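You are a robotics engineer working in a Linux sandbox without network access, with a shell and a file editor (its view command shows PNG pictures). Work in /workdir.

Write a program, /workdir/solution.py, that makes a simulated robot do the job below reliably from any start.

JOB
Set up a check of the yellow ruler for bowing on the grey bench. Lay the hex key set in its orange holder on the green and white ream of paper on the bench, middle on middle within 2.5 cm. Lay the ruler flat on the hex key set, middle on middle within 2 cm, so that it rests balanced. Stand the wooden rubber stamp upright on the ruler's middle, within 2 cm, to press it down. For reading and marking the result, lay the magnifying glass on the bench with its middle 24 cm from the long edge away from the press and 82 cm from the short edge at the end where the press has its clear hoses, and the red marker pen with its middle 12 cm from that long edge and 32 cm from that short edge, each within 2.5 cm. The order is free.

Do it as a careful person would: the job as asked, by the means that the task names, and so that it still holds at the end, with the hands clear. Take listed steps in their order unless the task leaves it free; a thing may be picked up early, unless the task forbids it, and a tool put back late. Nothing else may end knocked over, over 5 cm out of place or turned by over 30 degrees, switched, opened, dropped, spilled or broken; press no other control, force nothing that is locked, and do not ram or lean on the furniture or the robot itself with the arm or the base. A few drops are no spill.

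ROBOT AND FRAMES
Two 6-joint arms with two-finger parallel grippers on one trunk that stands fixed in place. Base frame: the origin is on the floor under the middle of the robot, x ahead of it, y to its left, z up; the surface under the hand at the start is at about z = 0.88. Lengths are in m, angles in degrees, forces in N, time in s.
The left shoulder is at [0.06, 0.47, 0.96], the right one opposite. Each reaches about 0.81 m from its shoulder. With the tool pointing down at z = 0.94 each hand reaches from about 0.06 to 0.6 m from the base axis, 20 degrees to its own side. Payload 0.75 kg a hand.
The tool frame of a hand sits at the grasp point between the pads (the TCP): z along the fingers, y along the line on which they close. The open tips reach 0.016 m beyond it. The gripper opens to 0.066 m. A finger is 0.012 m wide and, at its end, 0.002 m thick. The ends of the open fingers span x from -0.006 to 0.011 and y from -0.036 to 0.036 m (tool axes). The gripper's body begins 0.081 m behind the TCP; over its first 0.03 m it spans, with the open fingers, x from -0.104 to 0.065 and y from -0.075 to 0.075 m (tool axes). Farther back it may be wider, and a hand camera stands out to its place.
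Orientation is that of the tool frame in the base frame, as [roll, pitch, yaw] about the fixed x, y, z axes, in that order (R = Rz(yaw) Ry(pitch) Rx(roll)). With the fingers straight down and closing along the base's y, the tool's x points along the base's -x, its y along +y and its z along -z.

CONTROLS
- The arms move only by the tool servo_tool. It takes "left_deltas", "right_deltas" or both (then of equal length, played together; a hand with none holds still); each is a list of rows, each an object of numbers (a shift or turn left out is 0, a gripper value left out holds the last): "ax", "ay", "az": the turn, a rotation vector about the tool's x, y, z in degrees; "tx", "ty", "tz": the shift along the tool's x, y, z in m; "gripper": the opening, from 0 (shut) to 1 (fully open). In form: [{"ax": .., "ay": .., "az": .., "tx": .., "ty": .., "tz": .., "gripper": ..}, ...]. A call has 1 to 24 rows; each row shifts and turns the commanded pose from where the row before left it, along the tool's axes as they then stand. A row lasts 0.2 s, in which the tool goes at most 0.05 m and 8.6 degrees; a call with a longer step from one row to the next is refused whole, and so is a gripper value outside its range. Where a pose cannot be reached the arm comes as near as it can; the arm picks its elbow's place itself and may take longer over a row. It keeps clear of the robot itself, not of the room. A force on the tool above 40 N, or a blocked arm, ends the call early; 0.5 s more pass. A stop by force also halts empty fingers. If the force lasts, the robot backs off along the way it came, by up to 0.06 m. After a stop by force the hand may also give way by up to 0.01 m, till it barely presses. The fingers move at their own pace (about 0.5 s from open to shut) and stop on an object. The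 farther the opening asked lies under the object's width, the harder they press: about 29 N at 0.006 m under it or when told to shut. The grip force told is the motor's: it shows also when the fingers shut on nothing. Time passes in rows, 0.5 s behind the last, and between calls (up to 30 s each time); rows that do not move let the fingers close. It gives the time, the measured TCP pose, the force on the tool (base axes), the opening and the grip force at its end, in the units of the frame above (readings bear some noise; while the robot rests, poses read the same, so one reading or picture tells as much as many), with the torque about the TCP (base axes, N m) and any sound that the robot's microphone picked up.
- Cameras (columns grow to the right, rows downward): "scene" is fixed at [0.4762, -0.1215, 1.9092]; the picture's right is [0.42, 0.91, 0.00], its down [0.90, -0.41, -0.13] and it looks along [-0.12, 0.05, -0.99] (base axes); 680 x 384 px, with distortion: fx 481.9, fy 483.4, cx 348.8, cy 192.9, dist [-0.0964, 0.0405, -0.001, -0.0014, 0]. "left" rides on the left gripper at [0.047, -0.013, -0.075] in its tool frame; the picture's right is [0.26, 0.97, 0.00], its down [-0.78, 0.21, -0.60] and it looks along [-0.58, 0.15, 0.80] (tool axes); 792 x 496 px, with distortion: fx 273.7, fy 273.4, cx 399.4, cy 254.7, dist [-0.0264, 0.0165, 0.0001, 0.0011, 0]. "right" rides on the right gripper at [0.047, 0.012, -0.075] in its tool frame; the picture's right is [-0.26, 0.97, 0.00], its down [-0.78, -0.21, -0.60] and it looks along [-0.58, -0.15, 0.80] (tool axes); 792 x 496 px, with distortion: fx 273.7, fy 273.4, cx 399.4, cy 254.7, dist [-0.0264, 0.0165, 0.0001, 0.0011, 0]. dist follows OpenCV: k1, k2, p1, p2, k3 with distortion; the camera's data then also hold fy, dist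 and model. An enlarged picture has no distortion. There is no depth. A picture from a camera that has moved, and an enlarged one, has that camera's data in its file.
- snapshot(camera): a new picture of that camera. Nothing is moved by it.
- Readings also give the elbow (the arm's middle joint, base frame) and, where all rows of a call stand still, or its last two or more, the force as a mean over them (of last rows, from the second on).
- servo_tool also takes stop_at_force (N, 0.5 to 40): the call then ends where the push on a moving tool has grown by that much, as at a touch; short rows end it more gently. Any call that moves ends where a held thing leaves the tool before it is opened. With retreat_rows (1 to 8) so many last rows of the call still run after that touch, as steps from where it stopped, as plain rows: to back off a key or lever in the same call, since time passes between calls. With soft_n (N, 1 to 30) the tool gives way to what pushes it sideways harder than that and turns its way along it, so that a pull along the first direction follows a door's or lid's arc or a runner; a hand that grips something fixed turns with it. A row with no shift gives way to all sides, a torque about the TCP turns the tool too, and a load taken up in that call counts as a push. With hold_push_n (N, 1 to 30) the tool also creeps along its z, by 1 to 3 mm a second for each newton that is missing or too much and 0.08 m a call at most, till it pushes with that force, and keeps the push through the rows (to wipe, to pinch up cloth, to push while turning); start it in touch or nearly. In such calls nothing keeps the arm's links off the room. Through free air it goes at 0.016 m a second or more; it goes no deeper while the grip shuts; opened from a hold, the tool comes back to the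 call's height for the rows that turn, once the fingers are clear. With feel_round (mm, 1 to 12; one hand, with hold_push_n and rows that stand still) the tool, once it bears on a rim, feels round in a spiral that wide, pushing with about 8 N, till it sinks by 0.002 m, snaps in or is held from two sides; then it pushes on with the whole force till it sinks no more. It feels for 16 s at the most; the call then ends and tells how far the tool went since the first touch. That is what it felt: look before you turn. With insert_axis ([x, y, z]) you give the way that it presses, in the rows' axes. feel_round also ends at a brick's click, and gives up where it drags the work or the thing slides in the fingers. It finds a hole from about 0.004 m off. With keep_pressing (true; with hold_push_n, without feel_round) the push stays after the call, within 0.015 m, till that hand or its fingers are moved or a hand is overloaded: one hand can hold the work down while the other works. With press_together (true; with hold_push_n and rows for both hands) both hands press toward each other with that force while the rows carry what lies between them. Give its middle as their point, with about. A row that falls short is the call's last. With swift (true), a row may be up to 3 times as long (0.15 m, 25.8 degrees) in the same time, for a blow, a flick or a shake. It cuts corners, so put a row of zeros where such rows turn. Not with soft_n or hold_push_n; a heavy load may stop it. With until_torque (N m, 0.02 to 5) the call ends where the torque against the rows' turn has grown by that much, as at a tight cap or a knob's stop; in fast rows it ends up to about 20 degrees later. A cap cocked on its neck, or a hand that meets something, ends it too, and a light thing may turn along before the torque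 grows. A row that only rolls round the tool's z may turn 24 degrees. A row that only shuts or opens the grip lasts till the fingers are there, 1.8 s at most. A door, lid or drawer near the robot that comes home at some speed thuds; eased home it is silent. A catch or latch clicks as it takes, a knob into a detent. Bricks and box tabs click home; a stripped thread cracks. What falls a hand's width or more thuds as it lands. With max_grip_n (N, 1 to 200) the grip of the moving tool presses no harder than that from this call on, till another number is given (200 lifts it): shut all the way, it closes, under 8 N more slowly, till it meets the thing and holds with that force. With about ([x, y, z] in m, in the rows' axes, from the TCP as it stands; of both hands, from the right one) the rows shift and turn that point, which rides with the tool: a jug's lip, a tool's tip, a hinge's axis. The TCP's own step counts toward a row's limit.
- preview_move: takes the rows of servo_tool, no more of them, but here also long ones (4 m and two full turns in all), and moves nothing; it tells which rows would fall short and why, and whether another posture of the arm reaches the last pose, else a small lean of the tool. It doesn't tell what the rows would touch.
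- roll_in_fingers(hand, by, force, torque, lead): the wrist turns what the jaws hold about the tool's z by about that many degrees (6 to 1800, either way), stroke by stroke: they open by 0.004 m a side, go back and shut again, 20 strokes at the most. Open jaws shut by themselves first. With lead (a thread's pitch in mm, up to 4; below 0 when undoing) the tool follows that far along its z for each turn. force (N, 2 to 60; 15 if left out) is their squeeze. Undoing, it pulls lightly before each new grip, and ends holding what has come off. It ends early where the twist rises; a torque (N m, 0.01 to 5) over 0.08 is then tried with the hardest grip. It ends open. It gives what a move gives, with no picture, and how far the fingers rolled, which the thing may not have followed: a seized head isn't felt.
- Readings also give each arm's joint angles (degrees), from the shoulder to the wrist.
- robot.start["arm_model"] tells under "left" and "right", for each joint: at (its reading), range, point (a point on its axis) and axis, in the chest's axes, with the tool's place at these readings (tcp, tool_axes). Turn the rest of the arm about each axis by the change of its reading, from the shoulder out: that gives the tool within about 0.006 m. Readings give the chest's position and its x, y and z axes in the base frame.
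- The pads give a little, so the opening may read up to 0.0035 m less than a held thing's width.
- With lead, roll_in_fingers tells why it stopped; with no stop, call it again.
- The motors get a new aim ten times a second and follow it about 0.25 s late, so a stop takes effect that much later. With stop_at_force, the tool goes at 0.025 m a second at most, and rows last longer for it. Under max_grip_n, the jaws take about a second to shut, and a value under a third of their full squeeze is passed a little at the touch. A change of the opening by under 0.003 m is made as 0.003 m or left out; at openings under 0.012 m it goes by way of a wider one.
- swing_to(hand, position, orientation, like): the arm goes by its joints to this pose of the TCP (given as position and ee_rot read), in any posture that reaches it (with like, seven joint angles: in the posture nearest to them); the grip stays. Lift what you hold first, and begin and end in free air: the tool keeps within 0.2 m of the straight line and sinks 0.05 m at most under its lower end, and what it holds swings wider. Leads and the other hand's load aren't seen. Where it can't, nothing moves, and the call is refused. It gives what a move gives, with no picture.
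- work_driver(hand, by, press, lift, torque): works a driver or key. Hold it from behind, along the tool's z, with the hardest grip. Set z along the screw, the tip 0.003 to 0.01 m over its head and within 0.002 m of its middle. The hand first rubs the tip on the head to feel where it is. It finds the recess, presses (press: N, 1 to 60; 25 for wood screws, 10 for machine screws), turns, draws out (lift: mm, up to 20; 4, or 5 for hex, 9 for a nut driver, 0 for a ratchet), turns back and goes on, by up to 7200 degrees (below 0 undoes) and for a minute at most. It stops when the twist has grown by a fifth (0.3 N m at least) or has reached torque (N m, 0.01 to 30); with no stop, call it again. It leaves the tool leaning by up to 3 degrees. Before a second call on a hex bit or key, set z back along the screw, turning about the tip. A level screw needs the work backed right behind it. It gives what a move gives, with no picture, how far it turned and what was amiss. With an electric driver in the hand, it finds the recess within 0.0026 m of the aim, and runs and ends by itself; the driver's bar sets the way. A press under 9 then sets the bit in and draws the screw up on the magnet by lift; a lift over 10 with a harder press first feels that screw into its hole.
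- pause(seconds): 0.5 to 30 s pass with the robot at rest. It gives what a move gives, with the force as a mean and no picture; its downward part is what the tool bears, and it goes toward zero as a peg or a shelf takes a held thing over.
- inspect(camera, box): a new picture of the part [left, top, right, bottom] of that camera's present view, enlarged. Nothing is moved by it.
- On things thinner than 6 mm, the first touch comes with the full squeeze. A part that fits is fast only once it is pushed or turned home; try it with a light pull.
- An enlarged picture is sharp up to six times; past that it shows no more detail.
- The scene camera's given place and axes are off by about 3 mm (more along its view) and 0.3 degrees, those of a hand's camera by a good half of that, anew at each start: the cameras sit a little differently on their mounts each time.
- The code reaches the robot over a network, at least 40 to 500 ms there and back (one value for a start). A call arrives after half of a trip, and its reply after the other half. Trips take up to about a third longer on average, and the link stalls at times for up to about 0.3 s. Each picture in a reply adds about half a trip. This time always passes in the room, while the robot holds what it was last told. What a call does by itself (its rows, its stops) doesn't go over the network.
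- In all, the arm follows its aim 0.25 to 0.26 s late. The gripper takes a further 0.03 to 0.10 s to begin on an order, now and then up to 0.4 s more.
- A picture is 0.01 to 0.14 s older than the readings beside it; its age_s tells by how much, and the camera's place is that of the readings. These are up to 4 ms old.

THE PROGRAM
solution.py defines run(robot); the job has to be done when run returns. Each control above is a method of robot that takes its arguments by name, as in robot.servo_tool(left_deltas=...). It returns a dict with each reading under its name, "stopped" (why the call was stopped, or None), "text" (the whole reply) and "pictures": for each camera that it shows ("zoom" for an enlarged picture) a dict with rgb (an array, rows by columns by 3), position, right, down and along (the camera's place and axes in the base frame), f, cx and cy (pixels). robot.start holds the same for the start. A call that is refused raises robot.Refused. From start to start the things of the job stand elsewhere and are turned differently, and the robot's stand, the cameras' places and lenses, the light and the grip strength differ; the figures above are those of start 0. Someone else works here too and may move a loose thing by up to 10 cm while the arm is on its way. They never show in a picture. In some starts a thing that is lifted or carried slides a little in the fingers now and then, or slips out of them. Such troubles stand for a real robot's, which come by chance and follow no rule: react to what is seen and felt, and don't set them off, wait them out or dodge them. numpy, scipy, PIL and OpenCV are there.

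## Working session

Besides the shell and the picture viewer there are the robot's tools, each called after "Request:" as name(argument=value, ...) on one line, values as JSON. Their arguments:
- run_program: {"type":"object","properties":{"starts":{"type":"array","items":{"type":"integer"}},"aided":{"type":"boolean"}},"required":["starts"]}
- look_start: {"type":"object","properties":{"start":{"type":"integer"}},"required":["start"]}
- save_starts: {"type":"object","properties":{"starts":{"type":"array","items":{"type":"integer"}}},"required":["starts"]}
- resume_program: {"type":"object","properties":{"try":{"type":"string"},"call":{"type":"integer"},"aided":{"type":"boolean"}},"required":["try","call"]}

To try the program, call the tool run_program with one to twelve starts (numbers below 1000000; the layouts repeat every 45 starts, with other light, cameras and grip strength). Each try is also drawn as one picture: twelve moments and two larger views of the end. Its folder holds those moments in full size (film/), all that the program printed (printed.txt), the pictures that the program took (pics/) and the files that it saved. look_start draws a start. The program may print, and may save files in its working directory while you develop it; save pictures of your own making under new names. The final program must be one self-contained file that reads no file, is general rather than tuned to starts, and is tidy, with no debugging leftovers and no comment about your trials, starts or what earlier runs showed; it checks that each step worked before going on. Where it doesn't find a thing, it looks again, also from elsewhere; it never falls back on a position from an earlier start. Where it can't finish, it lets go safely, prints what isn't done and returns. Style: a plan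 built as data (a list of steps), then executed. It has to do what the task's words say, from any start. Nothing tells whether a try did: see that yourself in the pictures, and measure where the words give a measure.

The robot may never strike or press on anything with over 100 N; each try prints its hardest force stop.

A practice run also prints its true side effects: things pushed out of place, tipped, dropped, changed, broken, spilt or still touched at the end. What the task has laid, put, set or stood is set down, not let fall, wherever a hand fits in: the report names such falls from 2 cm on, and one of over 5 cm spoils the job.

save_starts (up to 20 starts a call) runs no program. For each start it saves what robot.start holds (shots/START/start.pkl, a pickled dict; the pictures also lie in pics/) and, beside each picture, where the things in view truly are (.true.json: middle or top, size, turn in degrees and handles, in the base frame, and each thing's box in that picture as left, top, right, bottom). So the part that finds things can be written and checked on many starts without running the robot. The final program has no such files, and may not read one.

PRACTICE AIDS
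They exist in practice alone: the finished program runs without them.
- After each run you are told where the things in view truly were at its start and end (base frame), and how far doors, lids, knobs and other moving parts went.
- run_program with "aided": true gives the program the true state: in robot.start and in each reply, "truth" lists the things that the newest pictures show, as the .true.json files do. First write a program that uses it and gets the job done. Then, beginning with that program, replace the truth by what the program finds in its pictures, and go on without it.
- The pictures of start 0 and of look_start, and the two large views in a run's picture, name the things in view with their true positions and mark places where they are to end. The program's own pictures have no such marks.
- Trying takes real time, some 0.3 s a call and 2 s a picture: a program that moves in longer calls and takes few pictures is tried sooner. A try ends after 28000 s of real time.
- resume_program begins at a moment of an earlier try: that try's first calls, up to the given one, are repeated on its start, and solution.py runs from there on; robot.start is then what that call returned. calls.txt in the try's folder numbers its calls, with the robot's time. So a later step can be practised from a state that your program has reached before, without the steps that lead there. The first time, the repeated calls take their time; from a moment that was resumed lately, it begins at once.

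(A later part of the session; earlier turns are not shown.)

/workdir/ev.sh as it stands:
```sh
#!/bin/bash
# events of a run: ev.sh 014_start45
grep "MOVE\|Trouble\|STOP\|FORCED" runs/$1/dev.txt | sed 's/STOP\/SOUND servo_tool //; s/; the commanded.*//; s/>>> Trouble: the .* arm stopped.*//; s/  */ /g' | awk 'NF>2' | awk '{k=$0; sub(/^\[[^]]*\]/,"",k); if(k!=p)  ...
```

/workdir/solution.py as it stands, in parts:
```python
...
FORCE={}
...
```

View /workdir/pics/m.jpg

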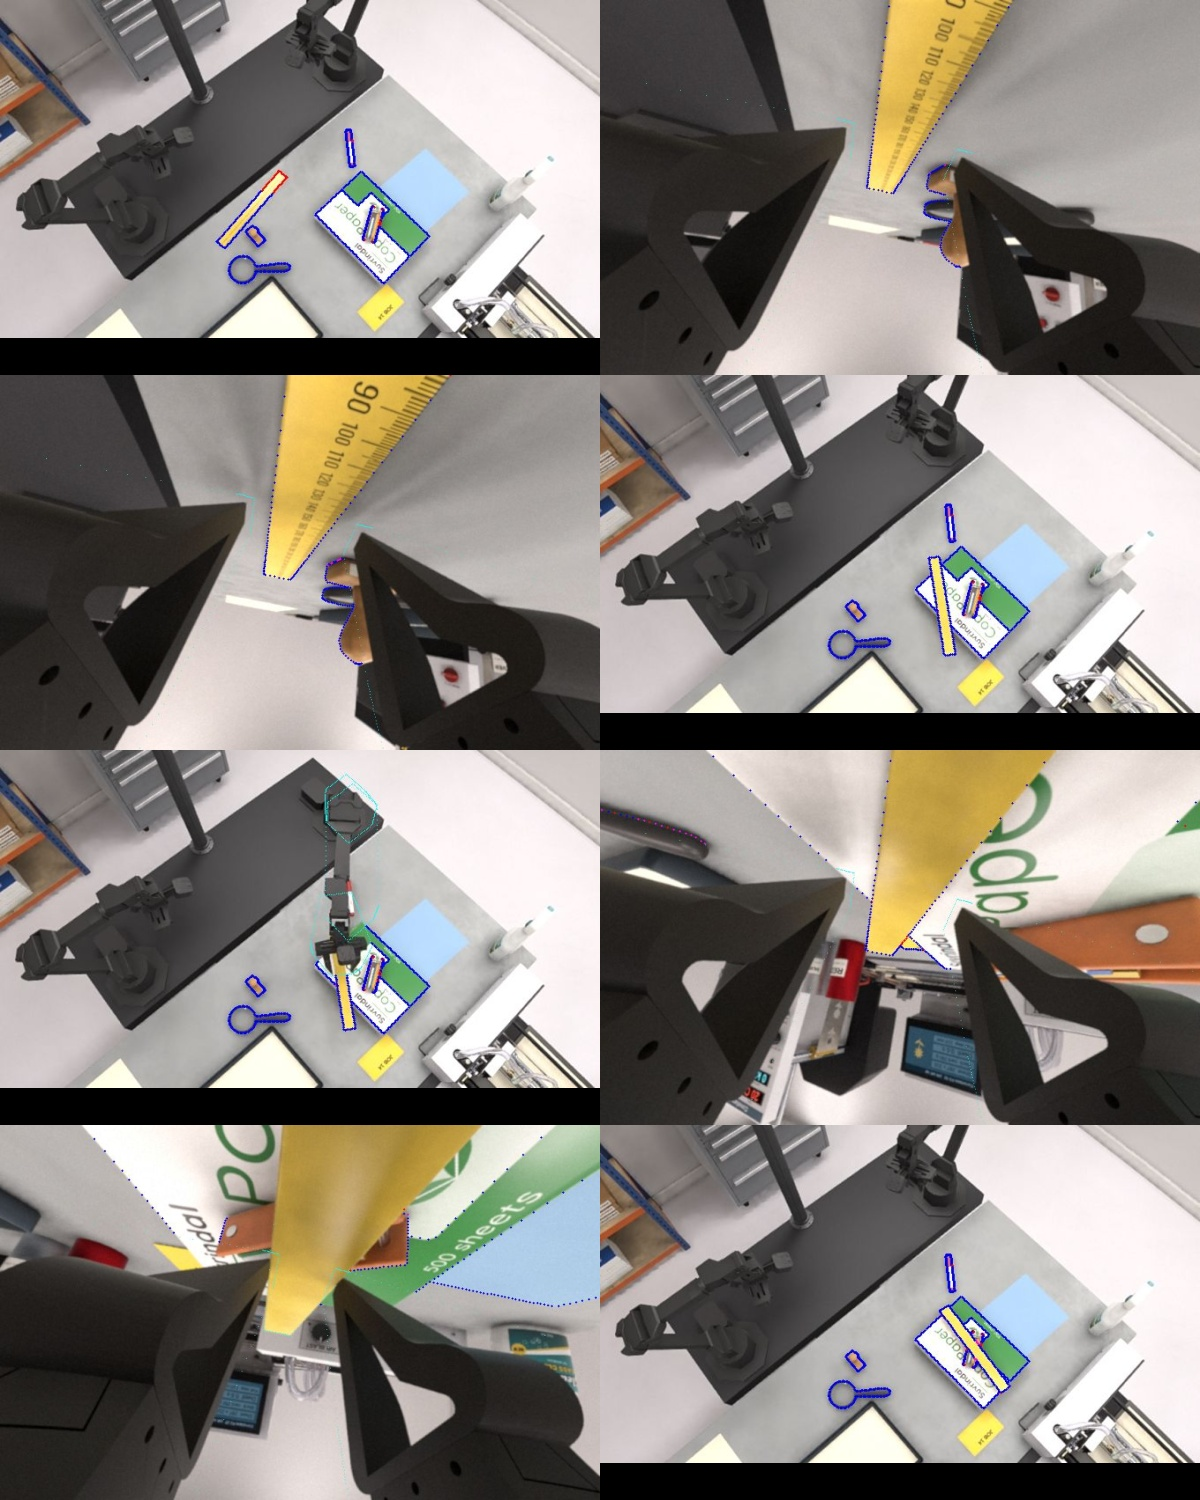

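```bash
cd /workdir && cat t_fall.py; cat src/f_planner.py
```

```text
from lib import *
import re,sys,pickle,os
for d in sorted(glob.glob('runs/0*_start*')):
    if int(d[5:8])<int(sys.argv[1]) or not os.path.exists(d+'/lag.pkl'): continue
    L=pickle.load(open(d+'/lag.pkl','rb')); lines=open(d+'/dev.txt',errors='replace').read().splitlines()
    def pos(l,k):
        m=re.search(k+r':(-?[\d.]+),(-?[\d.]+),([\d.]+)',l); return m and np.array([float(x) for x in m.groups()])
    sv=[(i,l) for i,l in enumerate(lines) if 'survey v' in l]
    for i,l in enumerate(lines):
        if 'MOVE' in l: k=l.split('MOVE ')[1][:3]
        if ('STOP/SOUND' in l and 'held thing left' in l) or 'FORCED' in l:
            c=int(l[1:].split()[0]); e=[x for x in L if x['call']<=c][-1]; g=[x for x in L if x['call']<c and not x['touch'] and x['call']<=max([int(s[1:].split()[0]) for s in lines[:i] if 'grip 0.0 ->' in s] or [c])][-1]
            K=Kinematics(1 if e['hand']=='left' else -1); h=K.chain(e['after'])[0][2,3]-K.chain(g['after'])[0][2,3]
            land=next((pos(s,k) for j,s in sv if j>i and pos(s,k) is not None),None); end=pos(sv[-1][1],k)
            if land is not None and end is not None and np.linalg.norm((land-end)[:2])<float(sys.argv[2]): print(d[5:],k,'forced' if 'FORCED' in l else 'natural','lifted %.0f'%(h*1e3),'landed z',land[2],'end z',end[2],'apart %.0f'%(1e3*np.linalg.norm((land-end)[:2])))

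# ------------------------------------------------------------------------------------- planning

# How each thing is taken across its long side: its width there, the height of the pinch above its middle, how
# far the tips reach below the pinch, places along it, how far from the best one (the first) is still good, and
# by how many degrees the hand may be rolled about it to keep off a neighbour.
Grip = namedtuple("Grip", "width height depths places leeway rolls")
GRIPS = {
    HEX: Grip(0.036, 0.005, (0.009, 0.002), (0, -0.015, 0.015, -0.03, 0.03, -0.042, 0.042), 0.025, (0, -11, 11)),
    RULER: Grip(0.034, 0.0, (0.0015,), (0, *(0.015 * k for k in range(-9, 10) if k)), 0.035, (0,)),
    STAMP: Grip(0.031, 0.024, (0.011,), (0,), 1.0, (0,)),
    GLASS: Grip(0.018, 0.0, (0.009,), (0.008, 0.02, 0.03), 0.02, (0,)),
    MARKER: Grip(0.018, 0.0, (0.009,), (0, -0.03, 0.02, 0.035, -0.045, 0.05, -0.058, 0.06), 0.045, (0, -20, 20)),
}
HAND_POINTS = np.vstack([
    grid((-0.025, 0.025), np.linspace(-0.075, 0.075, 7), [-0.081]),
    grid((0.033, 0.062), (-0.028, 0, 0.028), (-0.06, -0.085)), grid([0.065], (-0.028, 0.028), [-0.11]),
    grid((-0.065, -0.104), (-0.03, 0, 0.03), [-0.081]), grid((-0.05, 0.05), (-0.04, 0.04), (-0.15, -0.2))])
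# A move brings a thing to its end pose, with the tool at the grasp (a pose in the thing's frame).  It carries
# the thing, or slides it with the shut fingertips.
Move = namedtuple("Move", "cost arm name grasp end slides", defaults=[False])
NO_MOVE = Move(np.inf, None, None, None, None)


def finger_points(opening):
    profile = np.array(FINGER_BULK)
    back = np.array([0, 0.008, 0.016, 0.025, 0.035, 0.045, 0.055, 0.07])
    outer, low, high = (np.interp(back, profile[:, 0], profile[:, k]) for k in (2, 3, 4))
    return np.vstack([np.c_[x, side * (opening / 2 + outer), TIP - back] for x in (low, high) for side in (-1, 1)])


def overlap(name):
    """How far the tips reach below the thing's top."""
    return SHAPES[name].size[2] / 2 - GRIPS[name].height + GRIPS[name].depths[0]


def excess(value, scale):
    return (np.maximum(value, 0) / scale) ** 2


def room(points, things):
    """For each row of points, how far they stay from the things."""
    least = np.full(points.shape[:-2], 0.04)
    for thing in things:
        least = np.minimum(least, thing.distance(points).min(-1))
    return least


def room_beside(points, levels, things):
    """The same, for just those things that rise above each row's level."""
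    least = np.full(len(points), 0.04)
    for thing in things:
        beside = thing.top() > levels + 0.002
        least[beside] = np.minimum(least[beside], room(points[beside], [thing]))
    return least


def cheapest(moves):
    """NO_MOVE if none is possible."""
    return min([NO_MOVE, *moves], key=lambda move: move.cost)


def grasps_of(name, pose=np.eye(4)):
    """Poses of the tool in the thing's frame that come from above when it lies like that, and a cost for each.
    The stamp is taken by its knob, which is the same from all sides."""
    grip, thing = GRIPS[name], Thing(SHAPES[name], pose)
    turns, leans = (np.arange(0, 360, 15), 105) if name == STAMP else ((0, 180), 45)
    place, depth, turn, lean, roll = grid(grip.places, grip.depths, turns, np.arange(-leans, leans + 1, 7.5), grip.rolls).T
    turn, lean, roll = turn * DEG, lean * DEG, roll * DEG
    costs = ((place - grip.places[0]) / grip.leeway) ** 2 + 1.0 * (depth < grip.depths[0])
    depth = np.minimum(depth, thing.shape.size[2] / 2 + grip.height - (grip.width / 2 + 0.005) * np.abs(np.sin(roll)))
    slant = lean * (name != STAMP)
    corner = np.maximum(0.006 - depth / 2, 0) * np.clip(slant / (15 * DEG), -1, 1)
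    back = (depth - (0.006 - np.abs(corner)) * np.abs(np.sin(slant))) / np.cos(slant)
    pinch = np.c_[0.002 + corner, 0 * back, TIP - back]
    grasps = (pose_of(np.c_[place, 0 * place, 0 * place + grip.height], turn_about(0, roll) @ tool_turn(turn, lean))
              @ pose_of(-pinch))
    tools = pose @ grasps
    usable = ((room(apply(tools, HAND_POINTS), [thing]) > 0.004) & (tools[:, 2, 2] < -np.cos(66 * DEG))
              & (np.abs(tools[:, 2, 1]) < 0.5)
              & (apply(tools, finger_points(grip.width + 0.006))[..., 2].min(1) > thing.bottom() - 0.0015))
    return grasps[usable], costs[usable]


def presses_on(thing, name):
    """Poses of the shut tool in the thing's frame, with the tips on its top."""
    spot = apply(thing.pose, np.array([(0, 0, -0.029) if name == STAMP else (GRIPS[name].places[0], 0, 0)]))
    yaw, lean = DEG * grid(np.arange(0, 360, 20), (-25, 0, 20, 35)).T
    return inverse(thing.pose) @ tips_at((*spot[0, :2], thing.surface(spot)[0]), tool_turn(yaw, lean))


def tips_at(point, turn):
    return pose_of(point, turn) @ pose_of((-0.002, 0, -TIP))


def finger_room(tools, opening, levels, obstacles):
    """Room beside the fingers, which work on a thing whose underside is at those levels."""
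    points = apply(tools, finger_points(opening))
    return room_beside(points, np.maximum(levels, points[..., 2].min(-1) - 0.004), obstacles)


def borne(tools, levels, obstacles):
    """Whether the support at those levels reaches under the fingertips, so that touching it can be felt."""
    tips = apply(tools, TIP * UP[None])
    tips[:, 0, 2] = levels - 0.002
    return (levels < BENCH_Z + 0.003) | (room(tips, obstacles) < 0.014)


def hand_room(arm, tools, joints, obstacles):
    """Room round the hand's body and the forearm."""
    elbow, wrist = np.moveaxis(arm.chain(joints)[2][..., 2:4, :], -2, 0)
    forearm = np.moveaxis(np.linspace(elbow, wrist, 7), 0, -2) - 0.04 * UP
    points = np.concatenate([apply(tools, HAND_POINTS), forearm], -2)
    return np.minimum(room(points, obstacles), points[..., 2].min(-1) - BENCH_Z)


def hold_costs(arm, name, grasps, poses, obstacles, laying=False, shut=False):
    """How awkward each grasp (rows) is with the thing at each pose (columns); infinite where it won't do."""
    tools = poses[None] @ grasps[:, None]
    costs = np.full(tools.shape[:2], np.inf)
    wrists = tools[..., :3, 3] - HAND * tools[..., :3, 2]
    near = (np.linalg.norm(wrists - arm.shoulder, axis=-1) < UPPER_ARM + FOREARM + 0.02) & (tools[..., 2, 2] < -0.4)
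    near[near] = (np.abs(arm.solve(tools[near]) - JOINT_RANGE.mean(0)) < np.ptp(JOINT_RANGE, axis=0) / 2 + 0.3).all(-1)
    if not near.any():
        return costs
    rises = (0, 0.015 + (0 if shut else overlap(name)))
    joints, above = (arm.joints_for(shifted(tools[near], rise * UP), 1) for rise in rises)
    reached = in_range(joints) & in_range(above)
    near[near], joints, above = reached, joints[reached], above[reached]
    tools, levels = tools[near], np.broadcast_to(apply(poses, SHAPES[name].corners)[..., 2].min(-1), near.shape)[near]
    beside = finger_room(tools, 0 if shut else GRIPS[name].width, levels, obstacles)
    body = hand_room(arm, tools, joints, obstacles)
    lean = np.arctan2(-tools[:, 2, 0], -tools[:, 2, 2])
    cost = (excess(56 * DEG - above[:, 2], 12 * DEG) + excess(30 * DEG - joints[:, 4], 15 * DEG)
            + 0.5 * (joints[:, 3] / (70 * DEG)) ** 2 + 0.5 * (joints[:, 5] / (120 * DEG)) ** 2
            + 0.3 * (lean / (45 * DEG)) ** 2 + excess(-lean, 55 * DEG) + 1.5 * (np.abs(tools[:, 2, 1]) > 0.1)
            + excess(0.02 - beside, 0.007) + excess(0.025 - body, 0.012))
    usable = (beside > 0.004) & (body > 0.005) & (borne(tools, levels, obstacles) | (not laying))
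    costs[near] = np.where(usable, cost, np.inf)
    return costs


def lying_costs(name, poses, obstacles):
    """How tight it is for the thing at each pose."""
    points = apply(poses, SHAPES[name].skin)
    least = room_beside(points, points[..., 2].min(-1), obstacles)
    return np.where(least > 0.003, excess(0.016 - least, 0.007), np.inf)


def best_move(name, takings, ends, end_costs, obstacles):
    """The best move to any of the ends, and the least cost for each.  takings lists arms with their grasps
    and what each costs to take."""
    moves, least, usable = [], np.full(len(ends), np.inf), np.isfinite(end_costs)
    for arm, grasps, taking in takings:
        rows = np.argsort(taking)[:min(150 + 15000 // len(ends), np.isfinite(taking).sum())]
        if len(rows) and usable.any():
            costs = (taking[rows, None] + end_costs[usable]
                     + hold_costs(arm, name, grasps[rows], ends[usable], obstacles, laying=True))
            row, column = np.unravel_index(costs.argmin(), costs.shape)
            moves.append(Move(costs.min(), arm, name, grasps[rows[row]], ends[usable][column]))
            least[usable] = np.minimum(least[usable], costs.min(0))
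    return cheapest(moves), least


def onward_costs(arms, name, starts, obstacles, ends=None, end_costs=None):
    """For each start (all in one rest), the cost of taking the thing and, if ends are given, of laying it at one."""
    grasps, grasp_costs = grasps_of(name, starts[0])
    best = np.full(len(starts), np.inf)
    for arm in arms:
        costs, rows = grasp_costs, np.arange(len(grasps))
        if ends is not None:
            usable = np.isfinite(end_costs)
            laying = hold_costs(arm, name, grasps, ends[usable], obstacles, laying=True) + end_costs[usable]
            costs = grasp_costs + laying.min(1, initial=np.inf)
            rows = np.argsort(costs)[:min(24, np.isfinite(costs).sum())]
        taking = costs[rows, None] + hold_costs(arm, name, grasps[rows], starts, obstacles)
        best = np.minimum(best, taking.min(0, initial=np.inf))
    return best


def route(arm, goal, load, obstacles, floor):
    """Joints along a low way to the goal, or to above it where it is tight there.  The hand and its load
    (points in the tool frame) pass over the floor and over everything by a margin."""
    start, end = arm.joints, arm.joints_for(goal)
    count = int(max(apart(arm.pose, goal) / 0.015, np.abs(end - start).max() / (4 * DEG))) + 3
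    points = np.vstack([load, HAND_POINTS])
    poses = arm.true_pose(np.linspace(start, end, count))
    poses[:, 2, 3] = np.linspace(arm.pose[2, 3], goal[2, 3], count)
    for _ in range(120):
        spots = apply(poses, points)
        tight = np.minimum(room(spots, obstacles), spots[..., 2].min(-1) - floor) < 0.021
        far = arm.joints_for(poses, 1)[:, 2] < JOINT_RANGE[0, 2] - 2 * DEG
        if not (tight | far).any():
            break
        tight, far = (np.convolve(flags, np.ones(5))[2:-2] > 0 for flags in (tight, far))
        poses[tight, 2, 3] += 0.004
        poses[far, :2, 3] += 0.005 * (arm.shoulder - poses[far, :3, 3] + HAND * poses[far, :3, 2])[:, :2]
    rise = twist_between(arm.pose, poses[0])
    rising = twisted(arm.pose, np.linspace(0, rise, int(rise[2] / 0.01) + 2))[1:-1]
    path = arm.joints_for(np.array([*rising, *poses]))
    if tight.any() or np.abs(np.diff(path, axis=0)).max() > 45 * DEG:
        raise Trouble(f"there is no free way for the {arm.hand} hand")
    return path
```

```bash
cd /workdir && for d in runs/0*/; do if [ -f $d/dev.txt ]; then f=$(grep -c "FORCE *= *{[A-Z]" $d/solution.py); awk -v d=$d -v f=$f '/MOVE /{m=$4" "$5} /left the tool/ && /STOP/{print d, "forced="f, m}' $d/dev.txt; fi; done | awk '{k=$2" "$3; c[k]++; if($3=="ruler") print} END{for(k in c) print k, c[k]}'; ls -d runs/0*/ | wc -l
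```

```text
runs/014_start47/ forced=0 ruler right
runs/015_start52/ forced=1 ruler right
runs/015_start56/ forced=1 ruler right
runs/015_start59/ forced=1 ruler right
runs/018_start69/ forced=0 ruler right
runs/019_start97/ forced=1 ruler right
runs/019_start97/ forced=1 ruler right
runs/022_start100/ forced=1 ruler right
runs/022_start95/ forced=1 ruler right
runs/024_start122/ forced=1 ruler right
runs/024_start157/ forced=1 ruler right
runs/024_start157/ forced=1 ruler right
runs/025_start165/ forced=1 ruler right
runs/026_start145/ forced=0 ruler left
runs/026_start148/ forced=0 ruler left
forced=1 rubber 1
forced=0 magnifying 3
forced=1 magnifying 7
forced=0 hex 7
forced=0 ruler 4
forced=1 ruler 11
forced=1 hex 4
forced=1 marker 1
98
```

Request:
run_program(starts=[149,150,151,152,153,154,155,156,160,161,162,163])

```text
start 149: the program ran to its end; ended at 434 s after 404 calls; force stops 0; side effects: none; picture: runs/027_start149/film.png
truly, at the start (base frame, m): hex key set middle [0.448, 0.179, 0.894], turned 180.0 degrees; ream of paper middle [0.537, -0.03, 0.906], turned -91.0 degrees; ruler middle [0.366, -0.204, 0.881], turned 180.0 degrees; rubber stamp middle [0.622, -0.28, 0.919], turned 180.0 degrees; magnifying glass middle [0.373, -0.454, 0.889], turned 180.0 degrees; layout bench top [0.62, -0.33, 0.88], turned 180.0 degrees; marker pen middle [0.404, 0.29, 0.889], turned 180.0 degrees
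truly, at the end (base frame, m): hex key set middle [0.537, -0.03, 0.946], turned 129.0 degrees; ream of paper middle [0.537, -0.03, 0.906], turned -91.0 degrees; ruler middle [0.537, -0.029, 0.962], turned -142.0 degrees; rubber stamp middle [0.539, -0.026, 1.002], turned -152.0 degrees; magnifying glass middle [0.506, -0.353, 0.889], turned -112.0 degrees; layout bench top [0.62, -0.33, 0.88], turned 180.0 degrees; marker pen middle [0.394, 0.149, 0.889], turned 179.0 degrees
truly, parts that move: air blast knob turns from -120 (shut) to 120 (open) degrees: 0 at the start, 0 to 0 on the way, 0 at the end; head stop knob turns from 0 (shut) to 270 (open) degrees: 0 at the start, 0 to 0 on the way, 0 at the end; start button slides from 0 (shut) to 4 (open) mm: -0 at the start, -0 to -0 on the way, -0 at the end
Trouble: the ruler is not where it was.
All is done.

start 150: the program ran to its end; ended at 353 s after 286 calls; force stops 0; side effects: none; picture: runs/027_start150/film.png
truly, at the start (base frame, m): hex key set middle [0.309, 0.235, 0.894], turned -180.0 degrees; ream of paper middle [0.47, -0.01, 0.906], turned 180.0 degrees; ruler middle [0.41, -0.171, 0.881], turned -180.0 degrees; rubber stamp middle [0.356, -0.278, 0.919], turned -180.0 degrees; magnifying glass middle [0.341, -0.395, 0.889], turned -180.0 degrees; layout bench top [0.57, -0.33, 0.88], turned -180.0 degrees; marker pen middle [0.424, 0.287, 0.889], turned -180.0 degrees; blank blue card middle [0.62, 0.195, 0.88], its own corners [[0.52, 0.347, 0.88], [0.51, 0.05, 0.88], [0.72, 0.043, 0.88], [0.73, 0.34, 0.88]], 100% lying open; finished work tray middle [0.615, -0.495, 0.895], turned -90.0 degrees; gold flower proof card middle [0.615, -0.495, 0.884], its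 own corners [[0.51, -0.347, 0.884], [0.51, -0.644, 0.884], [0.72, -0.644, 0.884], [0.72, -0.347, 0.884]], 100% lying open
truly, at the end (base frame, m): hex key set middle [0.471, -0.01, 0.946], turned 130.0 degrees; ream of paper middle [0.47, -0.01, 0.906], turned 180.0 degrees; ruler middle [0.47, -0.011, 0.962], turned -131.0 degrees; rubber stamp middle [0.471, -0.009, 1.002], turned -140.0 degrees; magnifying glass middle [0.457, -0.35, 0.889], turned 80.0 degrees; layout bench top [0.57, -0.33, 0.88], turned -180.0 degrees; marker pen middle [0.338, 0.15, 0.889], turned -180.0 degrees
truly, parts that move: air blast knob turns from -120 (shut) to 120 (open) degrees: 0 at the start, 0 to 0 on the way, 0 at the end
All is done.

start 151: the program ran to its end; ended at 510 s after 349 calls; force stops 0; side effects: none; picture: runs/027_start151/film.png
truly, at the start (base frame, m): hex key set middle [0.387, 0.099, 0.894], turned 180.0 degrees; ream of paper middle [0.397, -0.051, 0.906], turned -177.0 degrees; ruler middle [0.4, -0.241, 0.881], turned 180.0 degrees; rubber stamp middle [0.529, -0.3, 0.919], turned 180.0 degrees; magnifying glass middle [0.331, -0.437, 0.889], turned 180.0 degrees; layout bench top [0.57, -0.38, 0.88], turned 180.0 degrees; marker pen middle [0.427, 0.355, 0.889], turned 180.0 degrees; blank blue card middle [0.62, 0.145, 0.88], its own corners [[0.52, 0.297, 0.88], [0.51, 0.0, 0.88], [0.72, -0.007, 0.88], [0.73, 0.289, 0.88]], 100% lying open
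truly, at the end (base frame, m): hex key set middle [0.396, -0.054, 0.946], turned 143.0 degrees; ream of paper middle [0.397, -0.051, 0.906], turned -177.0 degrees; ruler middle [0.396, -0.055, 0.962], turned -127.0 degrees; rubber stamp middle [0.397, -0.053, 1.002], turned -127.0 degrees; magnifying glass middle [0.456, -0.391, 0.889], turned -108.0 degrees; layout bench top [0.57, -0.38, 0.88], turned 180.0 degrees; marker pen middle [0.34, 0.102, 0.889], turned -177.0 degrees
Trouble: the ruler is not where it was.
All is done.

start 152: the program ran to its end; ended at 461 s after 370 calls; force stops 1, the hardest at 40 N; side effects: none; picture: runs/027_start152/film.png
truly, at the start (base frame, m): hex key set middle [0.311, 0.158, 0.894], turned -180.0 degrees; ream of paper middle [0.592, -0.003, 0.906], turned 73.0 degrees; ruler middle [0.318, -0.288, 0.881], turned -180.0 degrees; rubber stamp middle [0.454, -0.244, 0.919], turned -180.0 degrees; magnifying glass middle [0.354, -0.392, 0.889], turned -180.0 degrees; layout bench top [0.57, -0.33, 0.88], turned -180.0 degrees; marker pen middle [0.362, 0.367, 0.889], turned -180.0 degrees; blank blue card middle [0.62, 0.195, 0.88], its own corners [[0.52, 0.347, 0.88], [0.51, 0.05, 0.88], [0.72, 0.043, 0.88], [0.73, 0.34, 0.88]], 100% lying open; finished work tray middle [0.615, -0.495, 0.895], turned -90.0 degrees; gold flower proof card middle [0.615, -0.495, 0.884], its own corners [[0.51, -0.347, 0.884], [0.51, -0.644, 0.884], [0.72, -0.644, 0.884], [0.72, -0.347, 0.884]], 100% lying open
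truly, at the end (base frame, m): hex key set middle [0.59, -0.002, 0.946], turned -37.0 degrees; ream of paper middle [0.592, -0.003, 0.906], turned 73.0 degrees; ruler middle [0.593, -0.001, 0.962], turned -138.0 degrees; rubber stamp middle [0.595, 0.001, 1.002], turned -116.0 degrees; magnifying glass middle [0.461, -0.354, 0.889], turned -107.0 degrees; layout bench top [0.57, -0.33, 0.88], turned -180.0 degrees; marker pen middle [0.343, 0.15, 0.889], turned 133.0 degrees
truly, parts that move: air blast knob turns from -120 (shut) to 120 (open) degrees: 0 at the start, 0 to 0 on the way, 0 at the end; spray bottle trigger turns from 0 (shut) to 20 (open) degrees: -0 at the start, -0 to -0 on the way, -0 at the end
Trouble: the left arm stopped in row 2 (left hand): the force on the tool passed its limit
Trouble: the marker pen is not where it was.
All is done.

start 153: the program ran to its end; ended at 423 s after 303 calls; force stops 0; side effects: none; picture: runs/027_start153/film.png
truly, at the start (base frame, m): hex key set middle [0.377, 0.3, 0.894], turned -180.0 degrees; ream of paper middle [0.525, 0.055, 0.906], turned -3.0 degrees; ruler middle [0.379, -0.089, 0.881], turned -180.0 degrees; rubber stamp middle [0.327, -0.197, 0.919], turned -180.0 degrees; magnifying glass middle [0.327, -0.446, 0.889], turned -180.0 degrees; layout bench top [0.57, -0.28, 0.88], turned -180.0 degrees; marker pen middle [0.309, 0.367, 0.889], turned -180.0 degrees; blank blue card middle [0.62, 0.245, 0.88], its own corners [[0.52, 0.397, 0.88], [0.51, 0.1, 0.88], [0.72, 0.093, 0.88], [0.73, 0.39, 0.88]], 100% lying open; finished work tray middle [0.615, -0.445, 0.895], turned -90.0 degrees; gold flower proof card middle [0.615, -0.445, 0.884], its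 own corners [[0.51, -0.297, 0.884], [0.51, -0.594, 0.884], [0.72, -0.594, 0.884], [0.72, -0.297, 0.884]], 100% lying open
truly, at the end (base frame, m): hex key set middle [0.528, 0.053, 0.946], turned 137.0 degrees; ream of paper middle [0.525, 0.055, 0.906], turned -3.0 degrees; ruler middle [0.528, 0.053, 0.962], turned -132.0 degrees; rubber stamp middle [0.53, 0.052, 1.002], turned -134.0 degrees; magnifying glass middle [0.455, -0.301, 0.889], turned 87.0 degrees; layout bench top [0.57, -0.28, 0.88], turned -180.0 degrees; marker pen middle [0.341, 0.197, 0.889], turned -173.0 degrees
truly, parts that move: air blast knob turns from -120 (shut) to 120 (open) degrees: 0 at the start, 0 to 0 on the way, 0 at the end
All is done.

start 154: the program ran to its end; ended at 405 s after 352 calls; force stops 0; side effects: none; picture: runs/027_start154/film.png
truly, at the start (base frame, m): hex key set middle [0.342, 0.136, 0.894], turned -180.0 degrees; ream of paper middle [0.428, -0.079, 0.906], turned -12.0 degrees; ruler middle [0.376, -0.233, 0.881], turned -180.0 degrees; rubber stamp middle [0.369, -0.283, 0.919], turned -180.0 degrees; magnifying glass middle [0.381, -0.459, 0.889], turned -180.0 degrees; layout bench top [0.57, -0.33, 0.88], turned -180.0 degrees; marker pen middle [0.421, 0.323, 0.889], turned -180.0 degrees; finished work tray middle [0.615, -0.495, 0.895], turned -90.0 degrees; gold flower proof card middle [0.615, -0.495, 0.884], its own corners [[0.51, -0.347, 0.884], [0.51, -0.644, 0.884], [0.72, -0.644, 0.884], [0.72, -0.347, 0.884]], 100% lying open; blank blue card middle [0.62, 0.195, 0.88], its own corners [[0.52, 0.347, 0.88], [0.51, 0.05, 0.88], [0.72, 0.043, 0.88], [0.73, 0.34, 0.88]], 100% lying open; red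 foil roll middle [0.81, -0.33, 0.942], turned -80.0 degrees; index card middle [0.79, -0.15, 0.881], turned -90.0 degrees
truly, at the end (base frame, m): hex key set middle [0.428, -0.081, 0.946], turned 129.0 degrees; ream of paper middle [0.428, -0.079, 0.906], turned -12.0 degrees; ruler middle [0.426, -0.082, 0.961], turned -132.0 degrees; rubber stamp middle [0.427, -0.081, 1.002], turned -142.0 degrees; magnifying glass middle [0.459, -0.347, 0.889], turned 78.0 degrees; layout bench top [0.57, -0.33, 0.88], turned -180.0 degrees; marker pen middle [0.344, 0.147, 0.889], turned 128.0 degrees
truly, parts that move: spray bottle trigger turns from 0 (shut) to 20 (open) degrees: -0 at the start, -0 to -0 on the way, -0 at the end
Trouble: the magnifying glass is not where it was.
All is done.

start 155: the program ran to its end; ended at 362 s after 287 calls; force stops 0; side effects: none; picture: runs/027_start155/film.png
truly, at the start (base frame, m): hex key set middle [0.292, 0.329, 0.894], turned 180.0 degrees; ream of paper middle [0.47, 0.19, 0.906], turned 180.0 degrees; ruler middle [0.438, -0.01, 0.881], turned 180.0 degrees; rubber stamp middle [0.386, -0.129, 0.919], turned 180.0 degrees; magnifying glass middle [0.339, -0.315, 0.889], turned 180.0 degrees; layout bench top [0.57, -0.13, 0.88], turned 180.0 degrees; marker pen middle [0.441, 0.419, 0.889], turned 180.0 degrees; blank blue card middle [0.62, 0.395, 0.88], its own corners [[0.52, 0.547, 0.88], [0.51, 0.25, 0.88], [0.72, 0.243, 0.88], [0.73, 0.539, 0.88]], 100% lying open; finished work tray middle [0.615, -0.295, 0.895], turned -90.0 degrees; gold flower proof card middle [0.615, -0.295, 0.884], its own corners [[0.51, -0.147, 0.884], [0.51, -0.444, 0.884], [0.72, -0.444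, 0.884], [0.72, -0.147, 0.884]], 100% lying open
truly, at the end (base frame, m): hex key set middle [0.471, 0.189, 0.946], turned 90.0 degrees; ream of paper middle [0.47, 0.19, 0.906], turned 180.0 degrees; ruler middle [0.472, 0.187, 0.962], turned 161.0 degrees; rubber stamp middle [0.473, 0.185, 1.002], turned -171.0 degrees; magnifying glass middle [0.456, -0.152, 0.889], turned -110.0 degrees; layout bench top [0.57, -0.13, 0.88], turned 180.0 degrees; marker pen middle [0.34, 0.348, 0.889], turned -180.0 degrees
truly, parts that move: air blast knob turns from -120 (shut) to 120 (open) degrees: 0 at the start, 0 to 0 on the way, 0 at the end
All is done.

start 156: the program ran to its end; ended at 482 s after 343 calls; force stops 0; side effects: none; picture: runs/027_start156/film.png
truly, at the start (base frame, m): hex key set middle [0.355, 0.164, 0.894], turned 180.0 degrees; ream of paper middle [0.462, 0.001, 0.906], turned -176.0 degrees; ruler middle [0.425, -0.19, 0.881], turned 180.0 degrees; rubber stamp middle [0.357, -0.27, 0.919], turned 180.0 degrees; magnifying glass middle [0.292, -0.349, 0.889], turned 180.0 degrees; layout bench top [0.57, -0.33, 0.88], turned 180.0 degrees; marker pen middle [0.296, 0.353, 0.889], turned 180.0 degrees; blank blue card middle [0.62, 0.195, 0.88], its own corners [[0.52, 0.347, 0.88], [0.51, 0.05, 0.88], [0.72, 0.043, 0.88], [0.73, 0.339, 0.88]], 100% lying open
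truly, at the end (base frame, m): hex key set middle [0.461, 0.0, 0.946], turned 134.0 degrees; ream of paper middle [0.462, 0.001, 0.906], turned -176.0 degrees; ruler middle [0.462, 0.001, 0.962], turned -128.0 degrees; rubber stamp middle [0.462, 0.002, 1.002], turned -135.0 degrees; magnifying glass middle [0.455, -0.353, 0.889], turned -106.0 degrees; layout bench top [0.57, -0.33, 0.88], turned 180.0 degrees; marker pen middle [0.342, 0.149, 0.889], turned -175.0 degrees
truly, parts that move: air blast knob turns from -120 (shut) to 120 (open) degrees: 0 at the start, 0 to 0 on the way, 0 at the end
Trouble: the ruler is not where it was.
All is done.

start 160: the program did not end by itself; ended at 81 s after 68 calls; force stops 0; side effects: none; picture: runs/027_start160/film.png
truly, at the start (base frame, m): hex key set middle [0.311, 0.159, 0.894], turned 180.0 degrees; ream of paper middle [0.471, -0.039, 0.906], turned 171.0 degrees; ruler middle [0.399, -0.227, 0.881], turned 180.0 degrees; rubber stamp middle [0.335, -0.334, 0.919], turned 180.0 degrees; magnifying glass middle [0.327, -0.528, 0.889], turned 180.0 degrees; layout bench top [0.57, -0.33, 0.88], turned 180.0 degrees; marker pen middle [0.317, 0.365, 0.889], turned 180.0 degrees; blank blue card middle [0.62, 0.195, 0.88], its own corners [[0.52, 0.347, 0.88], [0.51, 0.05, 0.88], [0.72, 0.043, 0.88], [0.73, 0.339, 0.88]], 100% lying open; finished work tray middle [0.615, -0.495, 0.895], turned -90.0 degrees; gold flower proof card middle [0.615, -0.495, 0.884], its own corners [[0.51, -0.347, 0.884], [0.51, -0.644, 0.884], [0.72, -0.644, 0.884], [0.72, -0.347, 0.884]], 100% lying open
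truly, at the end (base frame, m): hex key set middle [0.473, -0.04, 0.946], turned 132.0 degrees; ream of paper middle [0.471, -0.039, 0.906], turned 171.0 degrees; ruler middle [0.399, -0.227, 0.881], turned 180.0 degrees; rubber stamp middle [0.335, -0.334, 0.919], turned 180.0 degrees; magnifying glass middle [0.327, -0.528, 0.889], turned 180.0 degrees; layout bench top [0.57, -0.33, 0.88], turned 180.0 degrees; marker pen middle [0.317, 0.365, 0.889], turned 180.0 degrees
truly, parts that move: air blast knob turns from -120 (shut) to 120 (open) degrees: 0 at the start, 0 to 0 on the way, 0 at the end

start 161: the program did not end by itself; ended at 79 s after 64 calls; force stops 0; side effects: none; picture: runs/027_start161/film.png
truly, at the start (base frame, m): hex key set middle [0.472, 0.218, 0.894], turned 180.0 degrees; ream of paper middle [0.448, -0.033, 0.906], turned -3.0 degrees; ruler middle [0.367, -0.165, 0.881], turned 180.0 degrees; rubber stamp middle [0.405, -0.323, 0.919], turned 180.0 degrees; magnifying glass middle [0.414, -0.407, 0.889], turned 180.0 degrees; layout bench top [0.62, -0.33, 0.88], turned 180.0 degrees; marker pen middle [0.481, 0.304, 0.889], turned 180.0 degrees; finished work tray middle [0.665, -0.495, 0.895], turned -90.0 degrees; gold flower proof card middle [0.665, -0.495, 0.884], its own corners [[0.56, -0.347, 0.884], [0.56, -0.644, 0.884], [0.77, -0.644, 0.884], [0.77, -0.347, 0.884]], 100% lying open; blank blue card middle [0.67, 0.195, 0.88], its own corners [[0.57, 0.347, 0.88], [0.56, 0.05, 0.88], [0.77, 0.043, 0.88], [0.78, 0.339, 0.88]], 100% lying open
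truly, at the end (base frame, m): hex key set middle [0.448, -0.033, 0.946], turned 127.0 degrees; ream of paper middle [0.448, -0.033, 0.906], turned -3.0 degrees; ruler middle [0.367, -0.165, 0.881], turned 180.0 degrees; rubber stamp middle [0.405, -0.323, 0.919], turned 180.0 degrees; magnifying glass middle [0.414, -0.407, 0.889], turned 180.0 degrees; layout bench top [0.62, -0.33, 0.88], turned 180.0 degrees; marker pen middle [0.481, 0.304, 0.889], turned 180.0 degrees

start 162: the program ran to its end; ended at 544 s after 436 calls; force stops 0; side effects: none; picture: runs/027_start162/film.png
truly, at the start (base frame, m): hex key set middle [0.428, 0.309, 0.894], turned -180.0 degrees; ream of paper middle [0.575, 0.104, 0.906], turned 9.0 degrees; ruler middle [0.37, -0.106, 0.881], turned -180.0 degrees; rubber stamp middle [0.343, -0.249, 0.919], turned -180.0 degrees; magnifying glass middle [0.32, -0.463, 0.889], turned -180.0 degrees; layout bench top [0.57, -0.23, 0.88], turned -180.0 degrees; marker pen middle [0.377, 0.481, 0.889], turned -180.0 degrees; blank blue card middle [0.62, 0.295, 0.88], its own corners [[0.52, 0.447, 0.88], [0.51, 0.15, 0.88], [0.72, 0.143, 0.88], [0.73, 0.44, 0.88]], 100% lying open; finished work tray middle [0.615, -0.395, 0.895], turned -90.0 degrees; gold flower proof card middle [0.615, -0.395, 0.884], its own corners [[0.51, -0.247, 0.884], [0.51, -0.544, 0.884], [0.72, -0.544, 0.884], [0.72, -0.247, 0.884]], 100% lying open
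truly, at the end (base frame, m): hex key set middle [0.58, 0.103, 0.946], turned 120.0 degrees; ream of paper middle [0.575, 0.104, 0.906], turned 9.0 degrees; ruler middle [0.577, 0.103, 0.962], turned 0.0 degrees; rubber stamp middle [0.578, 0.101, 1.002], turned -173.0 degrees; magnifying glass middle [0.457, -0.241, 0.889], turned -111.0 degrees; layout bench top [0.57, -0.23, 0.88], turned -180.0 degrees; marker pen middle [0.342, 0.248, 0.889], turned 139.0 degrees
truly, parts that move: air blast knob turns from -120 (shut) to 120 (open) degrees: 0 at the start, 0 to 0 on the way, 0 at the end; sheet gap knob turns from 0 (shut) to 180 (open) degrees: 0 at the start, 0 to 0 on the way, 0 at the end
Trouble: the magnifying glass is not where it was.
All is done.

start 163: the program ran to its end; ended at 397 s after 304 calls; force stops 0; side effects: none; picture: runs/027_start163/film.png
truly, at the start (base frame, m): hex key set middle [0.483, 0.128, 0.894], turned -180.0 degrees; ream of paper middle [0.52, -0.06, 0.906], turned 180.0 degrees; ruler middle [0.373, -0.195, 0.881], turned -180.0 degrees; rubber stamp middle [0.513, -0.255, 0.919], turned -180.0 degrees; magnifying glass middle [0.376, -0.53, 0.889], turned -180.0 degrees; layout bench top [0.62, -0.38, 0.88], turned -180.0 degrees; marker pen middle [0.421, 0.249, 0.889], turned -180.0 degrees; blank blue card middle [0.67, 0.145, 0.88], its own corners [[0.57, 0.297, 0.88], [0.56, 0.0, 0.88], [0.77, -0.007, 0.88], [0.78, 0.29, 0.88]], 100% lying open
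truly, at the end (base frame, m): hex key set middle [0.52, -0.06, 0.946], turned 130.0 degrees; ream of paper middle [0.52, -0.06, 0.906], turned 180.0 degrees; ruler middle [0.52, -0.06, 0.962], turned -140.0 degrees; rubber stamp middle [0.519, -0.059, 1.002], turned -150.0 degrees; magnifying glass middle [0.507, -0.404, 0.889], turned -109.0 degrees; layout bench top [0.62, -0.38, 0.88], turned -180.0 degrees; marker pen middle [0.39, 0.099, 0.889], turned -180.0 degrees
truly, parts that move: air blast knob turns from -120 (shut) to 120 (open) degrees: 0 at the start, 0 to 0 on the way, 0 at the end
Trouble: the ruler is not where it was.
All is done.
```

```bash
cd /workdir; for s in 160 161; do echo == $s; cat runs/027_start$s/printed.txt | tail -20; tail -5 runs/027_start$s/dev.txt | cut -c1-200; tail -4 runs/027_start$s/calls.txt | cut -c1-200; ls -la --time-style=full-iso runs/027_start$s | awk '{print $7,$9}' | sort | sed -n '1,3p;$p'; ls -la --time-style=full-iso runs/027_start$s | awk '{print $7,$9}' | sort | tail -6; done; df -h /workdir /tmp; free -m; ./ev.sh 027_start152
```

```text
== 160
[57 t68]     grip 48.0 -> 48.6 f 0.1 moved [ 0.3 -0.1  0.2 -0.  -0.1 -0. ]
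[58 t70]       line [ 0.  0. 28.] off [ 0.7  0.2 -2.3 -0.1 -0.   0.3]
[60 t79]   travelled left off [ 0.4 -0.9 -0.2  0.  -0.1  0.1] q [-77. -32. 108.  -2. 104.  -7.]
[68 t80] survey v13  rea:0.474,-0.046,0.880,-9 rul:0.402,-0.234,0.880,0 rub:0.338,-0.341,0.880,-0 mag:0.331,-0.536,0.880,-0 mar:0.319,0.357,0.880,-0 hex:0.476,-0.045,0.932,-49
[68 t80]    miss {'hex': 2, 'mar': 216, 'rul': 202, 'mag': 221}
65 80.6 s inspect
66 80.8 s inspect
67 81.0 s inspect
68 81.3 s inspect
 
00:00:00.000000000 calls.txt
00:00:00.000000000 film.png
16:55:11.039214300 .
16:54:49.140816104 b013.pkl
16:54:49.141958925 v013_scene.pkl
16:54:49.204384810 dev.txt
16:54:49.204384810 v013_scene.jpg
16:55:10.631214283 film
16:55:11.039214300 .
== 161
[53 t65]     grip 48.0 -> 47.6 f 0.1 moved [-0.2 -0.4  0.2 -0.1  0.1 -0. ]
[54 t67]       line [ 0.  0. 28.] off [-0.2 -1.5 -1.   0.1 -0.1  0.2]
[56 t76]   travelled left off [ 0.1 -1.5 -0.1 -0.3 -0.2  0.2] q [-78. -31. 108.  -2. 103. -14.]
[64 t77] survey v13  rea:0.451,-0.036,0.880,177 rul:0.370,-0.168,0.880,0 rub:0.408,-0.326,0.880,0 mag:0.419,-0.410,0.880,-0 mar:0.484,0.299,0.880,-0 hex:0.451,-0.036,0.932,-53
[64 t77]    miss {'hex': 0, 'mar': 179, 'rul': 155, 'mag': 109}
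61 77.5 s inspect
62 77.8 s inspect
63 78.1 s inspect
64 78.4 s inspect
 
00:00:00.000000000 calls.txt
00:00:00.000000000 film.png
16:55:03.807213995 .
16:54:46.178723186 b013.pkl
16:54:46.179950316 v013_scene.pkl
16:54:46.228823661 dev.txt
16:54:46.228823661 v013_scene.jpg
16:55:03.547213984 film
16:55:03.807213995 .
Filesystem      Size  Used Avail Use% Mounted on
/dev/vda        252G  9.0G   73G  12% /
/dev/vda        252G  9.0G   73G  12% /
               total        used        free      shared  buff/cache   available
Mem:            3984         355        3205          13         652        3629
Swap:              0           0           0
[11 t4] MOVE hex key set left cost 2.4 lean 45 up 1 roll 0 s 18 to [591.8 0.7 946.5] yaw 142
[43 t64] stopped in row 2 (left hand): the force on the tool passed its limit at 40 N (the readings are from after the stop)
[49 t69] MOVE hex key set left cost 1.2 lean 45 up 1 roll -0 s 19 to [591.8 0.8 946.5] yaw 142
[86 t112] MOVE marker pen left cost 0.0 lean 0 up 1 roll 0 s 2 to [342.2 152.4 889.2] yaw -48
[94 t134] >>> Trouble: the marker pen is not where it was.
[105 t143] MOVE marker pen left cost 0.0 lean 0 up 1 roll 0 s 2 to [342.2 152.4 889.2] yaw -48
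[161 t217] MOVE ruler right cost 2.9 lean 45 up 1 roll 0 s -20 to [590.8 1.6 962. ] yaw 42
[235 t304] MOVE rubber stamp right cost 2.6 lean 60 up 1 roll 0 s -3 to [ 593.8 2.1 1002.5] yaw 63
[300 t379] MOVE magnifying glass right cost 1.8 lean 7 up 1 roll 0 s 10 to [ 458.3 -345.8 889. ] yaw 73
```

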